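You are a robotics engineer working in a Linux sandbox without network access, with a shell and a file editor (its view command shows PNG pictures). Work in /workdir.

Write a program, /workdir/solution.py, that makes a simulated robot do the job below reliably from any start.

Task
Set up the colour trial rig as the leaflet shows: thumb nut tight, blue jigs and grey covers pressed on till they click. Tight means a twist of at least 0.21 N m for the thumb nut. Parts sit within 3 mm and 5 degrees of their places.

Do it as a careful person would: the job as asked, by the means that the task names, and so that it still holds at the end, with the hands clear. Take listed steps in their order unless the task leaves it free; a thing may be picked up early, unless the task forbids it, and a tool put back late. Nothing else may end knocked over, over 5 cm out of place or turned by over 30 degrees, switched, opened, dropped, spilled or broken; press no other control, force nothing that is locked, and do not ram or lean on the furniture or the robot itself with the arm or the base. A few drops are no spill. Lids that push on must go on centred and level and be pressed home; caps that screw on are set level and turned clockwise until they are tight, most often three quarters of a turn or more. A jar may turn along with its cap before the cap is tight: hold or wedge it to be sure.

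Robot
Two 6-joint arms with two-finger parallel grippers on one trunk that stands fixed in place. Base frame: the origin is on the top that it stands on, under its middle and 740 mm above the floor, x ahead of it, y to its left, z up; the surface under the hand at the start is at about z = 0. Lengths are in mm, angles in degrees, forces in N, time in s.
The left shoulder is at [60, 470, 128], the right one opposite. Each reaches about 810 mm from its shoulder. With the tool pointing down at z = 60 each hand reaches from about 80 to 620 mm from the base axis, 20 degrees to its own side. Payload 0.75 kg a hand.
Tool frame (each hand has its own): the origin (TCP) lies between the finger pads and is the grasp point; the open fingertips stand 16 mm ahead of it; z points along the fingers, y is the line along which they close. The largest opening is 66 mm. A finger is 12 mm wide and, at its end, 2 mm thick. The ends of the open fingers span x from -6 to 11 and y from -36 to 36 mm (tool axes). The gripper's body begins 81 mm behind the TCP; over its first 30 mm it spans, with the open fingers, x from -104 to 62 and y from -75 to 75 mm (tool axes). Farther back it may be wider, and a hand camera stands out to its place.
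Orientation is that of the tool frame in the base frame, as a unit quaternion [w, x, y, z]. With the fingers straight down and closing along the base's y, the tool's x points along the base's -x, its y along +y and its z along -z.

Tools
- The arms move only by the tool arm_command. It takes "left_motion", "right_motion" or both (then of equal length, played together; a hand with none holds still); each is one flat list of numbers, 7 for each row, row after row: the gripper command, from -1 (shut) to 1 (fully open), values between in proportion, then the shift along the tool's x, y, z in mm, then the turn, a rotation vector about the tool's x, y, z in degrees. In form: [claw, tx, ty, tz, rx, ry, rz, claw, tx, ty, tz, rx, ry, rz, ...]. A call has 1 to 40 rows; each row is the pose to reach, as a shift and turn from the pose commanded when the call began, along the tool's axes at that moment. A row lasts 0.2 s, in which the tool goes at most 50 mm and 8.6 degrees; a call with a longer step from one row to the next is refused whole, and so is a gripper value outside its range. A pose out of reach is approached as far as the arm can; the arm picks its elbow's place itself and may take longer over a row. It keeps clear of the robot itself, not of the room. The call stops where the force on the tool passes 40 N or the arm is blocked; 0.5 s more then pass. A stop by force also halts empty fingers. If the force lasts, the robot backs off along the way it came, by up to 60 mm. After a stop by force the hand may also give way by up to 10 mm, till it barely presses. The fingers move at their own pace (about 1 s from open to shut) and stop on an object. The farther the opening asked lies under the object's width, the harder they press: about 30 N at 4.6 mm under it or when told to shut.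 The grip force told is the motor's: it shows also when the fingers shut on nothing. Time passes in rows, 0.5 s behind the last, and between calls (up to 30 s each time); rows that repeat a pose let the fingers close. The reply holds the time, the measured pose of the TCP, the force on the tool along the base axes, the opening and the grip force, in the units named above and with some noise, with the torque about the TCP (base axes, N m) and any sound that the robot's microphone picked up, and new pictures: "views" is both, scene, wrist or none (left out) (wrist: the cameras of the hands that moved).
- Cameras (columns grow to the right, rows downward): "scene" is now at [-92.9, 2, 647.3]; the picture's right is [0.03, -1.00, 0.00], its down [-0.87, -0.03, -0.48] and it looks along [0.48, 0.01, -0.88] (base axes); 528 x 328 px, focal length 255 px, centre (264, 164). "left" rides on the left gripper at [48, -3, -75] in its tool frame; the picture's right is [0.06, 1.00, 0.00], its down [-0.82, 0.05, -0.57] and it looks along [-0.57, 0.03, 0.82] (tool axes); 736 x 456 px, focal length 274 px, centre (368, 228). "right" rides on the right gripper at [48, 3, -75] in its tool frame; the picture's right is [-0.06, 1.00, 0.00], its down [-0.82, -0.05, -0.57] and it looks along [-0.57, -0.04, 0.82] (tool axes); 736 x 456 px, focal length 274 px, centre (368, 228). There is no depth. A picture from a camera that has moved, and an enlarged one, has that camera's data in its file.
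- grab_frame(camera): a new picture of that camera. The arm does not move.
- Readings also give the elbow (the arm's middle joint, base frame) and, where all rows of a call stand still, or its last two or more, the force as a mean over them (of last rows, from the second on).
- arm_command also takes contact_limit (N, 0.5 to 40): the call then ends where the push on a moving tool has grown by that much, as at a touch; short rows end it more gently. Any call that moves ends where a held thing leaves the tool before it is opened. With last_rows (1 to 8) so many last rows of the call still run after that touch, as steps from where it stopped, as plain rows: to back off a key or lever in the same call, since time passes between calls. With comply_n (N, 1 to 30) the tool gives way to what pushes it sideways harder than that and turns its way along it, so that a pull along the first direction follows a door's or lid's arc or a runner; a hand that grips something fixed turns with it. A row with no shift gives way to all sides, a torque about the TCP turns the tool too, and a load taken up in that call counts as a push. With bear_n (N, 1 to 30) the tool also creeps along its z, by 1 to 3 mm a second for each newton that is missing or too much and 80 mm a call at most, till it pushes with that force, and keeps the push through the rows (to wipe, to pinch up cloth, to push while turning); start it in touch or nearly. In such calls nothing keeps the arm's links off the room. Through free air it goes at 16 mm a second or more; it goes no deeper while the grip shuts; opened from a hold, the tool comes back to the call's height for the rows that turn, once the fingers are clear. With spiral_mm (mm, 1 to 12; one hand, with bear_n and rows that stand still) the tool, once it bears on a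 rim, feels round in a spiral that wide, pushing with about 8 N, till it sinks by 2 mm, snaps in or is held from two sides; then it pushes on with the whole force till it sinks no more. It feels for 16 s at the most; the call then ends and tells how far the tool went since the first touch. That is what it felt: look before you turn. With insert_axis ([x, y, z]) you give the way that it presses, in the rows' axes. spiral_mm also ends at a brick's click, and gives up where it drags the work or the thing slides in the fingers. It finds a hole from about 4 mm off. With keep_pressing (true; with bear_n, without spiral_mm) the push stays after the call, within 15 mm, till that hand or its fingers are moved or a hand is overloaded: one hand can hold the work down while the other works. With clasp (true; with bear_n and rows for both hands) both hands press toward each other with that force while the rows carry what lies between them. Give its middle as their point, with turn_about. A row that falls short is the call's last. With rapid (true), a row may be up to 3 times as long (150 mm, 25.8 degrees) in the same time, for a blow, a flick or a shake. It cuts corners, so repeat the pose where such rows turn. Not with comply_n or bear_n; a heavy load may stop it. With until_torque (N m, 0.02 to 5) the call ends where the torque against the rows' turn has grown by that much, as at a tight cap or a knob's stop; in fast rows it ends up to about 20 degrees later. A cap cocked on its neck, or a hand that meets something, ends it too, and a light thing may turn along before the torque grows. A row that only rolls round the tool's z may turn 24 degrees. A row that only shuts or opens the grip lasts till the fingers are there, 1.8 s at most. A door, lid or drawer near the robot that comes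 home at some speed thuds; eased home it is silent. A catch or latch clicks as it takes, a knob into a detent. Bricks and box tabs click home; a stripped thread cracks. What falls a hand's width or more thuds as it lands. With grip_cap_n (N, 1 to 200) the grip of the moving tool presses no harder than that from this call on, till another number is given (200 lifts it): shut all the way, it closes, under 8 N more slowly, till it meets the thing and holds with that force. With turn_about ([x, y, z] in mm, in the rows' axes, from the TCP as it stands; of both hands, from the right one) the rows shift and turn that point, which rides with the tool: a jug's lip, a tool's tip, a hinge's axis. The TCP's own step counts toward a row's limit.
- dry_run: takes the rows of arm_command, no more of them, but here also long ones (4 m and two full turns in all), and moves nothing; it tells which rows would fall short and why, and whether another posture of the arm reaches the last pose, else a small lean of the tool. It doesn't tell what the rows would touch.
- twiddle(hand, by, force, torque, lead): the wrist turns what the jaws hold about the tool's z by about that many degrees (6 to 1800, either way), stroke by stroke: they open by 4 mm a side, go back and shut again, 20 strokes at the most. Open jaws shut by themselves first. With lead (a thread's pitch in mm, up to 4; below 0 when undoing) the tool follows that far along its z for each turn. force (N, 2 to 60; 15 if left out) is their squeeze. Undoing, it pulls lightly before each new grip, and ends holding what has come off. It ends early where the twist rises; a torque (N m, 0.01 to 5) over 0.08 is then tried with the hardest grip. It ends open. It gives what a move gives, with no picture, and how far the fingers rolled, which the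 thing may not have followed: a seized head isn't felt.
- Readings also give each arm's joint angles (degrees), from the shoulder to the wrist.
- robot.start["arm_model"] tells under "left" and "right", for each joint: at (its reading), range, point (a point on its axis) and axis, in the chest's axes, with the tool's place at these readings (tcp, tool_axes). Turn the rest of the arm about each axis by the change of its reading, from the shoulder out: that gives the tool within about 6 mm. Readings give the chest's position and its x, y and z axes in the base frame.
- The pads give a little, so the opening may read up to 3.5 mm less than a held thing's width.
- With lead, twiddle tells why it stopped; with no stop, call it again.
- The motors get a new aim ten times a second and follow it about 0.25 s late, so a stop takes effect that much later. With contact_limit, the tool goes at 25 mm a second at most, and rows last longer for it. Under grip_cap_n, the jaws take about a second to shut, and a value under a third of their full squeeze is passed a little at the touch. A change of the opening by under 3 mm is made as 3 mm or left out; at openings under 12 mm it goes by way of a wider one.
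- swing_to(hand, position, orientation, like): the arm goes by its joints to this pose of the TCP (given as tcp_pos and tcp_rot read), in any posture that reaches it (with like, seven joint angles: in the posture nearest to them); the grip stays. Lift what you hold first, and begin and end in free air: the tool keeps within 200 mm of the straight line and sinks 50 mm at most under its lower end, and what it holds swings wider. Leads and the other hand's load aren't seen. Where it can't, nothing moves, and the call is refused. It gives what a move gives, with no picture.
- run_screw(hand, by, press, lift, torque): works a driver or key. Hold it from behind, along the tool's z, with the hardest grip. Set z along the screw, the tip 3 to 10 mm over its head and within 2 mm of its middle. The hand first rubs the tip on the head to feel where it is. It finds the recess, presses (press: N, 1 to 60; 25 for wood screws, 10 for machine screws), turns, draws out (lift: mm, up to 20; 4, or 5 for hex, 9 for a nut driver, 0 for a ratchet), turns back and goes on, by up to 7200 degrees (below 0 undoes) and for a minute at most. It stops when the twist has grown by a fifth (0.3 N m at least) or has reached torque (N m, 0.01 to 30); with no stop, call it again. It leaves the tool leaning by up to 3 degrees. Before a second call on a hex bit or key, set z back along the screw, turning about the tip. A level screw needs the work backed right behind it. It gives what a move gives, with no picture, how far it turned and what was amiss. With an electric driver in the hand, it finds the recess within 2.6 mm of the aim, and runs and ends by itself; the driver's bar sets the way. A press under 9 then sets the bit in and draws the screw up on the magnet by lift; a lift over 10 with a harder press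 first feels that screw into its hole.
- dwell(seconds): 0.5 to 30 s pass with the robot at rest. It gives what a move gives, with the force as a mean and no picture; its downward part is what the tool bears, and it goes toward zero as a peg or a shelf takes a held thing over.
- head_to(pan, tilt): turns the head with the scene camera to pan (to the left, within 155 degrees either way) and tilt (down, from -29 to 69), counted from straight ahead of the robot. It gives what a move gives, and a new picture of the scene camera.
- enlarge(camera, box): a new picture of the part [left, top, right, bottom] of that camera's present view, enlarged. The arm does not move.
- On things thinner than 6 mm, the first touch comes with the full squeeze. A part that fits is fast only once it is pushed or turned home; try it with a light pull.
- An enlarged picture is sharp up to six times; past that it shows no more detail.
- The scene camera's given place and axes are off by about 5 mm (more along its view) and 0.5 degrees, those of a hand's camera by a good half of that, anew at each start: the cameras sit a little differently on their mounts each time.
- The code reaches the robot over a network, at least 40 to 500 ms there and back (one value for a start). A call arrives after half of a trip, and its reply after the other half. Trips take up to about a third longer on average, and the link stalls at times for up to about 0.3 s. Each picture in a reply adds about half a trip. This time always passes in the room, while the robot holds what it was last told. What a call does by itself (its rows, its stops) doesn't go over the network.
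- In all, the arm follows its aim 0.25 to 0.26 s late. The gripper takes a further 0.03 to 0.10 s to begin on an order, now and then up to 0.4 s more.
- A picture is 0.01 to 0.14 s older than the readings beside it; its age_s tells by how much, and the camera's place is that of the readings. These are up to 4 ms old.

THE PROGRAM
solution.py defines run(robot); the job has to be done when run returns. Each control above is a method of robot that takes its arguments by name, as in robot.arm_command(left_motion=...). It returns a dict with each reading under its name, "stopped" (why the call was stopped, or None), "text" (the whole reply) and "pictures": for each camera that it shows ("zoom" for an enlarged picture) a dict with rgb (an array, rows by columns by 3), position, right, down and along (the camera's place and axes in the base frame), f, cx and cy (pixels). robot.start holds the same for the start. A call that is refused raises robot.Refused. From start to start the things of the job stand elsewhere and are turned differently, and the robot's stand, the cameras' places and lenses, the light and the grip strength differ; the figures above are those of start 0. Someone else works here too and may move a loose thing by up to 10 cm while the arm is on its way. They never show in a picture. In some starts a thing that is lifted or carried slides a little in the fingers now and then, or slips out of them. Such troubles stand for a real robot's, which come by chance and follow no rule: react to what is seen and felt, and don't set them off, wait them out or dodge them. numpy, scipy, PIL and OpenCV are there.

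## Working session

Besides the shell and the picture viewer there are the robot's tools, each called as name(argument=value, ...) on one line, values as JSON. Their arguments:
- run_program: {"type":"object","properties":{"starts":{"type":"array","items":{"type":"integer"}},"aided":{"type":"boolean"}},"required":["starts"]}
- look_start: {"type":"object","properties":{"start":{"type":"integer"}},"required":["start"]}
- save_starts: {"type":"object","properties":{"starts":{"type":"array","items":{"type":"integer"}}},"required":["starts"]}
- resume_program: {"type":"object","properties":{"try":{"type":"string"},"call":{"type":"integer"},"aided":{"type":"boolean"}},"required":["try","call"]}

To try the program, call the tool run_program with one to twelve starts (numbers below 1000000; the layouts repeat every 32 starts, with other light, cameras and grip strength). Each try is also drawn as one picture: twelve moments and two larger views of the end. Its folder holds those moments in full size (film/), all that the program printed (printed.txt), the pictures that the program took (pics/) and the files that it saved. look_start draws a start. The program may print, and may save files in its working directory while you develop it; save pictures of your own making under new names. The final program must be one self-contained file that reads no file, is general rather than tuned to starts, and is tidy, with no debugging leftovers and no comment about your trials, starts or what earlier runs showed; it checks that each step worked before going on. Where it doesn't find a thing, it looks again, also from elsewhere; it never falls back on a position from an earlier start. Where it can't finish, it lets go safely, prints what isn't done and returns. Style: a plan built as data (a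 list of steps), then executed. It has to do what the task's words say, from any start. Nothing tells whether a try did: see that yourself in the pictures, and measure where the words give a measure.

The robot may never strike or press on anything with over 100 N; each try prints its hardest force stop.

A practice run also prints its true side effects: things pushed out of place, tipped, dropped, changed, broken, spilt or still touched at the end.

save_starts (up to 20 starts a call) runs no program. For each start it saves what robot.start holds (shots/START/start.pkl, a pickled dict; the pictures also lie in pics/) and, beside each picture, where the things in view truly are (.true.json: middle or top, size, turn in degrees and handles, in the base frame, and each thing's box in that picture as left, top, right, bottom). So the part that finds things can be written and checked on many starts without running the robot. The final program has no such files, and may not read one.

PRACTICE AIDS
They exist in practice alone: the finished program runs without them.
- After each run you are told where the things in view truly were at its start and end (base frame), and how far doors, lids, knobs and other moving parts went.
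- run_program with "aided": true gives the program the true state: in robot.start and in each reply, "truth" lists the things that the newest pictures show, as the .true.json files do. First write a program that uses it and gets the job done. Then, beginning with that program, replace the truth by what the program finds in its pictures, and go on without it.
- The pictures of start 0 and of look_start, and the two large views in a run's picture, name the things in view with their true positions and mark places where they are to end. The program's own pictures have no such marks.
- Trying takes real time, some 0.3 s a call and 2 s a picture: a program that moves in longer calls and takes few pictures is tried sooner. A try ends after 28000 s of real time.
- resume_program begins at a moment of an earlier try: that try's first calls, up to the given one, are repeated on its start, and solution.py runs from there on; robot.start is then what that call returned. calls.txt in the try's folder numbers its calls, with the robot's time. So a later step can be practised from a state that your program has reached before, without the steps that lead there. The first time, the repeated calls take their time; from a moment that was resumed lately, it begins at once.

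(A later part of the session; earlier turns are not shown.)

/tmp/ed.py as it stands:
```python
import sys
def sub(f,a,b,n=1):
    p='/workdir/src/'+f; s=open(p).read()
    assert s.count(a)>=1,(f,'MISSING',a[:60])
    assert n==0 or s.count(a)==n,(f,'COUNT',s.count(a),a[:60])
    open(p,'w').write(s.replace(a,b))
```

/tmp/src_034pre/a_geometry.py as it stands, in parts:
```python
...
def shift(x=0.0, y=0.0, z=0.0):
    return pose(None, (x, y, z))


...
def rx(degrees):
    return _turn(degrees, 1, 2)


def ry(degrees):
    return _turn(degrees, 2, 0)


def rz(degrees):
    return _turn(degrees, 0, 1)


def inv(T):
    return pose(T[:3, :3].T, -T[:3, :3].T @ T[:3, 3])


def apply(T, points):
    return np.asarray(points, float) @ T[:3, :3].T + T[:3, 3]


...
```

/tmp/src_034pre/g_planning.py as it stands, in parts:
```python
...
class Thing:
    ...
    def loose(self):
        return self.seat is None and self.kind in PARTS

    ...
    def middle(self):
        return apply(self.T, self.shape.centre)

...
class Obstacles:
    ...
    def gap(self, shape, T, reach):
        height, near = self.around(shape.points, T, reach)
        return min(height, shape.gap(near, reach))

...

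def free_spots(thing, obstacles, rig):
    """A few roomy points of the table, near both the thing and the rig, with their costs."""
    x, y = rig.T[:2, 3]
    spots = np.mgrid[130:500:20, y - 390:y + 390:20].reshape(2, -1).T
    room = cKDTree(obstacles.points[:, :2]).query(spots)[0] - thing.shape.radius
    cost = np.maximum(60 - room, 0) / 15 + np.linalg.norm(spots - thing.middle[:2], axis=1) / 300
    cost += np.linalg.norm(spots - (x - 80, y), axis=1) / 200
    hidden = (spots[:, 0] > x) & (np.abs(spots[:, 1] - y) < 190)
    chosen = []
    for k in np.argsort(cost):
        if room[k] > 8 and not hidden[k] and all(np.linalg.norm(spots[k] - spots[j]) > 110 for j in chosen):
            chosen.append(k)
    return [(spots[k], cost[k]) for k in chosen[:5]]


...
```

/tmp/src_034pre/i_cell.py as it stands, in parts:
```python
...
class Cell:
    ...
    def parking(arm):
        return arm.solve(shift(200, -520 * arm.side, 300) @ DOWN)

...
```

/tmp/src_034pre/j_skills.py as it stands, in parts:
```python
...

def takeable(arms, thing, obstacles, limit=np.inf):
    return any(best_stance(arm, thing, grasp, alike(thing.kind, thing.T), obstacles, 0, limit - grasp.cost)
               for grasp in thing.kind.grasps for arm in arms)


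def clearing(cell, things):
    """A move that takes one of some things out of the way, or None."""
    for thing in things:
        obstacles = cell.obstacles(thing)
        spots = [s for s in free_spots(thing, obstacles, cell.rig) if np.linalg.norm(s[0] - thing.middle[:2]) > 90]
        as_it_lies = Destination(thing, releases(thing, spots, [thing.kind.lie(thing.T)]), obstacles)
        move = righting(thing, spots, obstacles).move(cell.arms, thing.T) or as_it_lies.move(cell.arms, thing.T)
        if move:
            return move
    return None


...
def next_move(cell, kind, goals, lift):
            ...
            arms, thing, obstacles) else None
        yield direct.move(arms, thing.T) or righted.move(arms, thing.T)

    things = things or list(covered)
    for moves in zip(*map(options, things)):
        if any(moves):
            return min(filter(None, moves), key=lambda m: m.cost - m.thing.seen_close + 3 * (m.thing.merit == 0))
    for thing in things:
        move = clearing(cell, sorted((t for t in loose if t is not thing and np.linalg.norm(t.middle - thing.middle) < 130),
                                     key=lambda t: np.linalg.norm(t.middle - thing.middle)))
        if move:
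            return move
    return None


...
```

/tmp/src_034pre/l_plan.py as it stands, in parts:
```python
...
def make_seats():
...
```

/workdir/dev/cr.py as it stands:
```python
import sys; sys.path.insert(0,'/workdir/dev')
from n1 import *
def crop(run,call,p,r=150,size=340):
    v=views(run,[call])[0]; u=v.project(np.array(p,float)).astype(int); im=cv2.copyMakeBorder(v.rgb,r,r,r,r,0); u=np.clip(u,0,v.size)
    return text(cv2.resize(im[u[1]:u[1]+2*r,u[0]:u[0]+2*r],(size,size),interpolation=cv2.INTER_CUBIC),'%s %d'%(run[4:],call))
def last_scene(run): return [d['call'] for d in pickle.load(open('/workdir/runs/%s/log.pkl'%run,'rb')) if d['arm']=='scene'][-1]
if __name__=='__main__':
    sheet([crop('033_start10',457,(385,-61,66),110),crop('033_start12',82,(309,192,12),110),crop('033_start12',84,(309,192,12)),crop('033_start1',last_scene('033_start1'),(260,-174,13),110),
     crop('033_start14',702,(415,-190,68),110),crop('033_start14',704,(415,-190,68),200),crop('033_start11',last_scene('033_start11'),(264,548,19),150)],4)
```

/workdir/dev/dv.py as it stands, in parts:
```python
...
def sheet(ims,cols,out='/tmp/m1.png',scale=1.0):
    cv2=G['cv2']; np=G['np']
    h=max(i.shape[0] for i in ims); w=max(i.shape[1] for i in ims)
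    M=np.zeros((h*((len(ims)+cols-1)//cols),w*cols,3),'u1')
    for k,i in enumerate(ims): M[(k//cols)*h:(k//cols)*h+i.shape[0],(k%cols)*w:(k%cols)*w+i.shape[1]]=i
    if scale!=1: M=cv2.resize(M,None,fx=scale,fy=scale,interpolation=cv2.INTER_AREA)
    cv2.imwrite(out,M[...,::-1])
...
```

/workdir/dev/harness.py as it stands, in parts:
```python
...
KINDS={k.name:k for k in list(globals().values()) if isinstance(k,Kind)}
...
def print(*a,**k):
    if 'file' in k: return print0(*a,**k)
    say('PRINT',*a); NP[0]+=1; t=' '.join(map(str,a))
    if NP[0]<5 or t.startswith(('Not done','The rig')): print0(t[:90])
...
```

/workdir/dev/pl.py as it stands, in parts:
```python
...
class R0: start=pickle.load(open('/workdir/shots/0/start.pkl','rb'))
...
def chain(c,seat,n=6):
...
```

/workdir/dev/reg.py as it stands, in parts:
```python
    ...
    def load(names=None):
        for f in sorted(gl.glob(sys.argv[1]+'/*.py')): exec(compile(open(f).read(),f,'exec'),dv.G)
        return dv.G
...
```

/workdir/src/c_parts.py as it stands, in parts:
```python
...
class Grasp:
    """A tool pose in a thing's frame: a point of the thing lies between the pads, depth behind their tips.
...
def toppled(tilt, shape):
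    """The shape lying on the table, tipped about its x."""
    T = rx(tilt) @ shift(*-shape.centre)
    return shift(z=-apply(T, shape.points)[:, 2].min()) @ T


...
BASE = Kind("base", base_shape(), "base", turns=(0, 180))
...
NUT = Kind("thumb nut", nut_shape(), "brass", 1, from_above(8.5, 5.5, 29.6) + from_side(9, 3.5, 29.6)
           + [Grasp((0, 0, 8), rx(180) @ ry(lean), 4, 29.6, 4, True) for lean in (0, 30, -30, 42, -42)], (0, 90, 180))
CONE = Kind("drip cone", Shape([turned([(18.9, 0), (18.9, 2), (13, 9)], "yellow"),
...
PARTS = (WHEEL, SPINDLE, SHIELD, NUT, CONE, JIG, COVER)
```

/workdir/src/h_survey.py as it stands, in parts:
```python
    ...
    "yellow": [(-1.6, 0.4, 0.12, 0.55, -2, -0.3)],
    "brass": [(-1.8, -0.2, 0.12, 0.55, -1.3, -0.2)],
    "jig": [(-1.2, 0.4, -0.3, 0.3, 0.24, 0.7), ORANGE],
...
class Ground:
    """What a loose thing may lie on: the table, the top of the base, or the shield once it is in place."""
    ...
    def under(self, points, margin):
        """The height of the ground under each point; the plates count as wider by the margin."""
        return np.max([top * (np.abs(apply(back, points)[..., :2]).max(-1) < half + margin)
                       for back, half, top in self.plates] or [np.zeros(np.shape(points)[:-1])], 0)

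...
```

```bash
cd /workdir; cat > /tmp/e.py <<'E'
import sys; sys.path.insert(0,'/tmp')
from ed import sub
sub('c_parts.py','''[Grasp((0, 0, 8), rx(180) @ ry(lean), 4, 29.6, 4, True) for lean in (0, 30, -30, 42, -42)]''','''[Grasp((0, 0, 6.5), rx(180) @ ry(lean), 3.5, 29.6, 4, True) for lean in (0, 30, -30, 42, -42, 55, -55)]''')
sub('j_skills.py','''def clearing(cell, things):
    """A move that takes one of some things out of the way, or None."""
    for thing in things:
        obstacles = cell.obstacles(thing)
        spots = [s for s in free_spots(thing, obstacles, cell.rig) if np.linalg.norm(s[0] - thing.middle[:2]) > 90]
''','''def clearing(cell, things, wanted=None):
    """A move that takes one of some things out of the way, or away from a wanted one. None if there is none."""
    for thing in things:
        obstacles = cell.obstacles(thing)
        spots = free_spots(thing, obstacles, cell.rig, (wanted or thing).middle, ELBOW_ROOM + 20 if wanted else 90)
''')
sub('j_skills.py','''        move = clearing(cell, sorted((t for t in loose if t is not thing and np.linalg.norm(t.middle - thing.middle) < 130),
                                     key=lambda t: np.linalg.norm(t.middle - thing.middle)))
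''','''        apart = {t: np.linalg.norm(t.middle - thing.middle) for t in loose if t is not thing}
        move = clearing(cell, sorted((t for t in apart if apart[t] < ELBOW_ROOM), key=apart.get), thing)
''')
sub('j_skills.py','''

def takeable(''','''
ELBOW_ROOM = 130.0  # things as near as this may keep the hand from another


def takeable(''')
sub('g_planning.py','''def free_spots(thing, obstacles, rig):
    """A few roomy points of the table, near both the thing and the rig, with their costs."""
    x, y = rig.T[:2, 3]
    spots = np.mgrid[130:500:20, y - 390:y + 390:20].reshape(2, -1).T
''','''def free_spots(thing, obstacles, rig, shunned=(0, 0), distance=0):
    """A few roomy points of the table with their costs: near the thing and the rig, and a distance off a shunned point."""
    x, y = rig.T[:2, 3]
    spots = np.mgrid[130:500:20, y - 390:y + 390:20].reshape(2, -1).T
    spots = spots[np.linalg.norm(spots - shunned[:2], axis=1) > distance]
''')
E
python3 /tmp/e.py; cat > dev/plan_all.py <<'E'
"""plan_all.py KIND... : chains for dropped things at random places on the way to the rig"""
import sys; sys.path.insert(0,'/workdir/dev')
from pl import *
LAYS=pickle.load(open(sorted(glob.glob('/workdir/dev/layouts*.pkl'),key=os.path.getsize)[-1],'rb'))
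def scene(n,seat_name):
    seats=make_seats(); c=Cell(R0,seats); c.things=[Thing(KINDS[k],T,1) for k,T in LAYS[n]]; c.rig=next(t for t in c.things if t.kind is BASE)
    for a in c.arms: a.joints=c.parking(a)
    for s in seats:
        t=c.loose(s.kind)[0]
        if s.name==seat_name: return c,s,t
        t.T=c.rig.T@s.T; t.seat=s; s.thing=t
rng=np.random.default_rng(int(os.environ.get('SEED',0)))
for name in sys.argv[1:]:
    kind=next(k for k in PARTS if name in k.name)
    for tilt in kind.tilts:
        if os.environ.get('TILT') and tilt!=float(os.environ['TILT']): continue
        bad=0; N=int(os.environ.get('N',8)); steps=[]
        for i in range(N):
            n=list(LAYS)[rng.integers(len(LAYS))]; names=[s.name for s in make_seats() if s.kind is kind]; c,s,t=scene(n,names[-1])
            O=c.obstacles(t); a=t.middle*(1,1,0); G_=Ground(c.things)
            while True:
                p=a+(c.rig.middle*(1,1,0)-a)*rng.uniform(0,1)+rng.normal(0,35,3)*(1,1,0); T=shift(*p)@rz(rng.uniform(0,360))@toppled(tilt,kind.shape)
                T=shift(z=G_.under(p,-8))@T
                if kind.shape.gap(apply(inv(T),O.points[O.points[:,2]>G_.under(p,-8)+0.5]),5)>0.3: break
            t.T=T; r=chain(c,s,8); steps.append(r.count('|')+1)
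            if 'FINAL' not in r: bad+=1; print('   lay',n,'at',(t.middle-c.rig.T[:3,3]).round(),'from',(apply(T,kind.shape.centre)-c.rig.T[:3,3]).round(),'abs',p[:2].round(),r[:110],flush=True)
        print(kind.name,tilt,'bad',bad,'of',N,'moves',steps,flush=True)
E
(timeout 560 python3 dev/plan_all.py nut wheel cone > /tmp/r0 2>&1 & timeout 560 python3 dev/plan_all.py spindle jig cover > /tmp/r1 2>&1; wait); cat /tmp/r0 /tmp/r1
```

```text
   lay 1 at [105.  -4.   7.] from [105.  -4.   7.] abs [447.  12.] drip cone0:g2 c3->0 | NOWAY  8s
thumb nut 0 bad 1 of 8 moves [1, 1, 1, 1, 1, 1, 1, 2]
   lay 1 at [109. -14.  14.] from [109. -14.  14.] abs [451.   2.] drip cone0:g2 c3->0 | NOWAY  3s
   lay 4 at [ 27. -19.  72.] from [ 27. -19.  72.] abs [357.  -4.] NOWAY  3s
thumb nut 90 bad 2 of 8 moves [3, 2, 1, 2, 2, 2, 2, 3]
thumb nut 180 bad 0 of 8 moves [3, 3, 4, 3, 3, 3, 3, 3]
drive wheel 0 bad 0 of 8 moves [1, 2, 1, 1, 1, 1, 2, 1]
drive wheel 90 bad 0 of 8 moves [2, 2, 1, 2, 2, 1, 2, 2]
drive wheel 180 bad 0 of 8 moves [3, 3, 3, 2, 3, 2, 2, 4]
drip cone 0 bad 0 of 8 moves [1, 1, 1, 1, 1, 1, 1, 2]
   lay 8 at [14. 34. 72.] from [14. 34. 72.] abs [350. -54.] NOWAY  3s
drip cone 108 bad 1 of 8 moves [1, 2, 3, 2, 2, 2, 2, 2]
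drip cone 180 bad 0 of 8 moves [3, 3, 3, 3, 3, 3, 3, 3]
wheel spindle 0 bad 0 of 8 moves [1, 1, 1, 1, 1, 1, 1, 1]
wheel spindle 106.6 bad 0 of 8 moves [2, 2, 2, 2, 2, 3, 2, 2]
trial jig 87.4 bad 0 of 8 moves [2, 2, 1, 1, 2, 1, 2, 1]
trial jig -86.8 bad 0 of 8 moves [2, 2, 1, 1, 1, 1, 1, 2]
   lay 7 at [  98. -104.   17.] from [  98. -104.   17.] abs [432. -91.] NOWAY  0s
primed cover 0 bad 1 of 8 moves [1, 1, 1, 1, 1, 1, 1, 1]
primed cover 90 bad 0 of 8 moves [2, 2, 2, 2, 2, 2, 2, 2]
primed cover 112 bad 0 of 8 moves [3, 3, 3, 3, 3, 3, 3, 3]
primed cover 135 bad 0 of 8 moves [4, 4, 4, 4, 4, 4, 4, 4]
primed cover 157 bad 0 of 8 moves [5, 5, 5, 5, 5, 3, 5, 5]
primed cover 180 bad 0 of 8 moves [6, 6, 6, 6, 6, 6, 6, 6]
```

```bash
cd /workdir; cp dev/layouts*.pkl /tmp/; (timeout 570 python3 dev/det.py > /tmp/r0 2>&1 & HINT=0 timeout 570 python3 dev/reg.py src 033_start14 033_start16 033_start10 035_start3 035_start12 > /tmp/r1 2>&1; wait); cut -c1-150 /tmp/r0 | grep -v "^[0-9]* [0-9]*s n=2[2-9]"; grep -c "n=2[2-9]" /tmp/r0; cut -c1-170 /tmp/r1
```

```text
   off wheel spindle [642.0, 338.0, 41.0] [12. -1. -0.] yaw 0 tilt 0 0
   off trial jig [475.0, -147.0, 18.0] [11. -8. -9.] yaw 0 tilt 86 88
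   off drip cone [169.0, -232.0, 10.0] [-9. -7.  0.] yaw 0 tilt 0 0
   off primed cover [232.0, -453.0, 12.0] [ -8. -10.   1.] yaw 0 tilt 90 90
   off trial jig [518.0, -166.0, 13.0] [-11.  -6.   4.] yaw 1 tilt 82 82
   off trial jig [210.0, -126.0, 8.0] [-9. -7.  1.] yaw 1 tilt 87 87
   off spray shield [438.0, 245.0, 10.0] [ -3. -11.  -1.] yaw -1 tilt 0 2
   off wheel spindle [308.0, 338.0, 41.0] [ -2. -12.  -1.] yaw 0 tilt 0 0
   off wheel spindle [207.0, 410.0, 41.0] [  0. -11.  -1.] yaw 0 tilt 0 0
   off wheel spindle [632.0, 358.0, 41.0] [ -8. -15.  -1.] yaw 0 tilt 0 0
   off trial jig [462.0, 180.0, 13.0] [ -3. -11.  -4.] yaw 1 tilt 90 87
   off wheel spindle [638.0, 317.0, 41.0] [11.  2. -0.] yaw 0 tilt 0 0
   off trial jig [522.0, -539.0, 8.0] [ 10. -10.   1.] yaw -0 tilt 87 87
   off trial jig [575.0, -402.0, 8.0] [ 9. -8.  1.] yaw 0 tilt 87 87
   off drive wheel [170.0, 236.0, 12.0] [14.  8.  0.] yaw 0 tilt 0 0
   off spray shield [387.0, 205.0, 10.0] [20.  7. -0.] yaw -0 tilt 0 2
   off wheel spindle [115.0, 103.0, 41.0] [12.  6. -0.] yaw 0 tilt 0 0
   off drip cone [454.0, -37.0, 10.0] [19.  2.  0.] yaw 0 tilt 0 0
   off wheel spindle [203.0, 371.0, 41.0] [17. 12. -0.] yaw 0 tilt 0 0
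   off drip cone [435.0, -141.0, 10.0] [18.  0.  0.] yaw 0 tilt 0 0
   off wheel spindle [391.0, 347.0, 41.0] [22. 12. -0.] yaw 0 tilt 0 0
   off drip cone [360.0, -140.0, 10.0] [15.  1.  0.] yaw 0 tilt 0 0
   off wheel spindle [534.0, 302.0, 41.0] [26. 10. -0.] yaw 0 tilt 0 0
   off thumb nut [212.0, 102.0, 8.0] [16.  6. -0.] yaw 0 tilt 0 0
   off trial jig [358.0, -306.0, 12.0] [11. -1.  4.] yaw 1 tilt 83 84
   off primed cover [151.0, -149.0, 12.0] [11.  1.  1.] yaw 0 tilt 90 90
   off trial jig [306.0, -200.0, 8.0] [12.  0.  1.] yaw -1 tilt 87 87
17
start14 72 wheel true [ 79. 177.  12.] t0 got
start14 74 wheel true [ 79. 177.  12.] t0 got
start14 104 wheel true [ 92. 139.  12.] t0 got
start14 155 spindle true [302. 161.  41.] t0 got
start14 227 spindle true [381. -10.  16.] t104 got
start14 273 spindle true [246. 142.  41.] t0 got
start14 299 spindle true [280. -53.  14.] t107 got
start14 328 spindle true [253. 152.  41.] t0 got
start14 331 spindle true [253. 152.  41.] t0 got
start14 333 spindle true [253. 152.  41.] t0 got
start14 754 cone true got FAKE drip cone [ 415. -185.   39.] 0.73
033_start14 41 views 11 bad 39s
start16 201 spindle true [383. 407.  14.] t107 got
start16 243 spindle true [190. 219.  41.] t0 got
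start16 312 spindle true [173. 214.  41.] t0 got
033_start16 62 views 3 bad 82s
start10 350 spindle true [147.  50.  41.] t0 got
033_start10 19 views 1 bad 9s
_start3 102 nut true [78. 60.  8.] t180 got
_start3 153 nut true [169.  55.  14.] t90 got
_start3 171 nut true [166.  54.   8.] t0 got
035_start3 14 views 3 bad 6s
start12 84 nut true [226. 170.  13.] t156 got [229. 169.   8.] t179 0.75
start12 106 nut true [226. 170.  13.] t156 got [227. 168.   7.] t179 0.68
start12 167 spindle true [275. 247.  41.] t0 got [269. 268.  41.] t0 0.85 FAKE wheel spindle [269. 268.  41.] 0.85
start12 169 spindle true [275. 247.  41.] t0 got [269. 268.  40.] t0 0.86 FAKE wheel spindle [269. 268.  40.] 0.86
start12 215 nut true [226. 170.  13.] t156 got [227. 169.   7.] t179 0.74
start12 279 spindle true [275. 247.  41.] t0 got
start12 481 nut true [226. 170.  13.] t156 got [229. 169.   8.] t179 0.79
035_start12 53 views 7 bad 30s
```

```bash
cd /workdir; cp /tmp/layouts*.pkl dev/; cat > /tmp/b.py <<'E'
import sys; sys.path.insert(0,'/workdir/dev')
from pl import *
from cr import crop
sheet([crop('035_start12',c,(228,169,8),70,240) for c in (84,86,88,90,104)]+[crop('035_start3',c,(79,59,8),70,240) for c in (80,83,102,119)]+[crop('035_start3',171,(167,54,8),70,240)],5)
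E
python3 /tmp/b.py
```

```text
(no output)
```

View /tmp/m1.png

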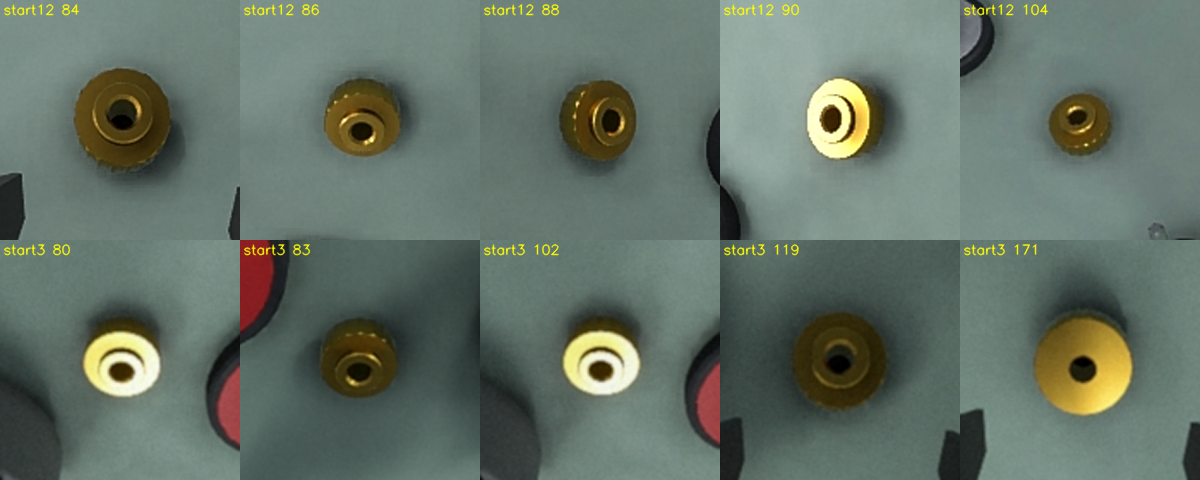

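```bash
cd /workdir; cat > /tmp/e.py <<'E'
import sys; sys.path.insert(0,'/tmp')
from ed import sub
sub('h_survey.py','''"brass": [(-1.8, -0.2, 0.12, 0.55, -1.3, -0.2)],''','''"brass": [(-1.8, -0.2, 0.12, 0.55, -1.3, -0.2), (0.05, 1.2, 0.03, 0.5, -1, -0.08)],''')
E
python3 /tmp/e.py; (timeout 570 python3 dev/det.py > /tmp/r0 2>&1 & HINT=0 timeout 570 python3 dev/reg.py src 035_start3 035_start12 > /tmp/r1 2>&1; wait); cp /tmp/layouts*.pkl dev/; grep -c "n=2[2-9]" /tmp/r0; grep -E "MISS|off thumb|off drip" /tmp/r0; grep -o "nut [0-9]*" /tmp/r0 | tr '\n' ' '; cut -c1-170 /tmp/r1;  python3 dev/build.py all dev/harness.py; rm -rf /tmp/src_036; cp -r src /tmp/src_036
```

```text
17
   off drip cone [169.0, -232.0, 10.0] [-9. -7.  0.] yaw 0 tilt 0 0
   off drip cone [454.0, -37.0, 10.0] [19.  2.  0.] yaw 0 tilt 0 0
   off drip cone [435.0, -141.0, 10.0] [18.  0.  0.] yaw 0 tilt 0 0
   off drip cone [360.0, -140.0, 10.0] [15.  1.  0.] yaw 0 tilt 0 0
   off thumb nut [212.0, 102.0, 8.0] [16.  6. -0.] yaw 0 tilt 0 0
nut 82 nut 93 nut 76 nut 79 nut 96 nut 94 nut 93 nut 73 nut 91 nut 83 nut 91 nut 90 nut 87 nut 93 nut 89 nut  nut 88 nut 95 _start3 153 nut true [169.  55.  14.] t90 got [169.  55.  15.] t74 0.74
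035_start3 14 views 1 bad 7s
start12 84 nut true [226. 170.  13.] t156 got [229. 169.   8.] t179 0.75
start12 106 nut true [226. 170.  13.] t156 got [227. 168.   7.] t179 0.68
start12 167 spindle true [275. 247.  41.] t0 got [269. 268.  41.] t0 0.85 FAKE wheel spindle [269. 268.  41.] 0.85
start12 169 spindle true [275. 247.  41.] t0 got [269. 268.  40.] t0 0.86 FAKE wheel spindle [269. 268.  40.] 0.86
start12 215 nut true [226. 170.  13.] t156 got [227. 169.   7.] t179 0.75
start12 279 spindle true [275. 247.  41.] t0 got
start12 481 nut true [226. 170.  13.] t156 got [229. 169.   8.] t179 0.79
035_start12 53 views 7 bad 30s
2526 lines
```

```bash
cd /workdir; grep -E "^[0-9]+ " /tmp/r0 | grep -E "nut  |n=2[01]" | cut -c1-200
```

```text
(no output)
```

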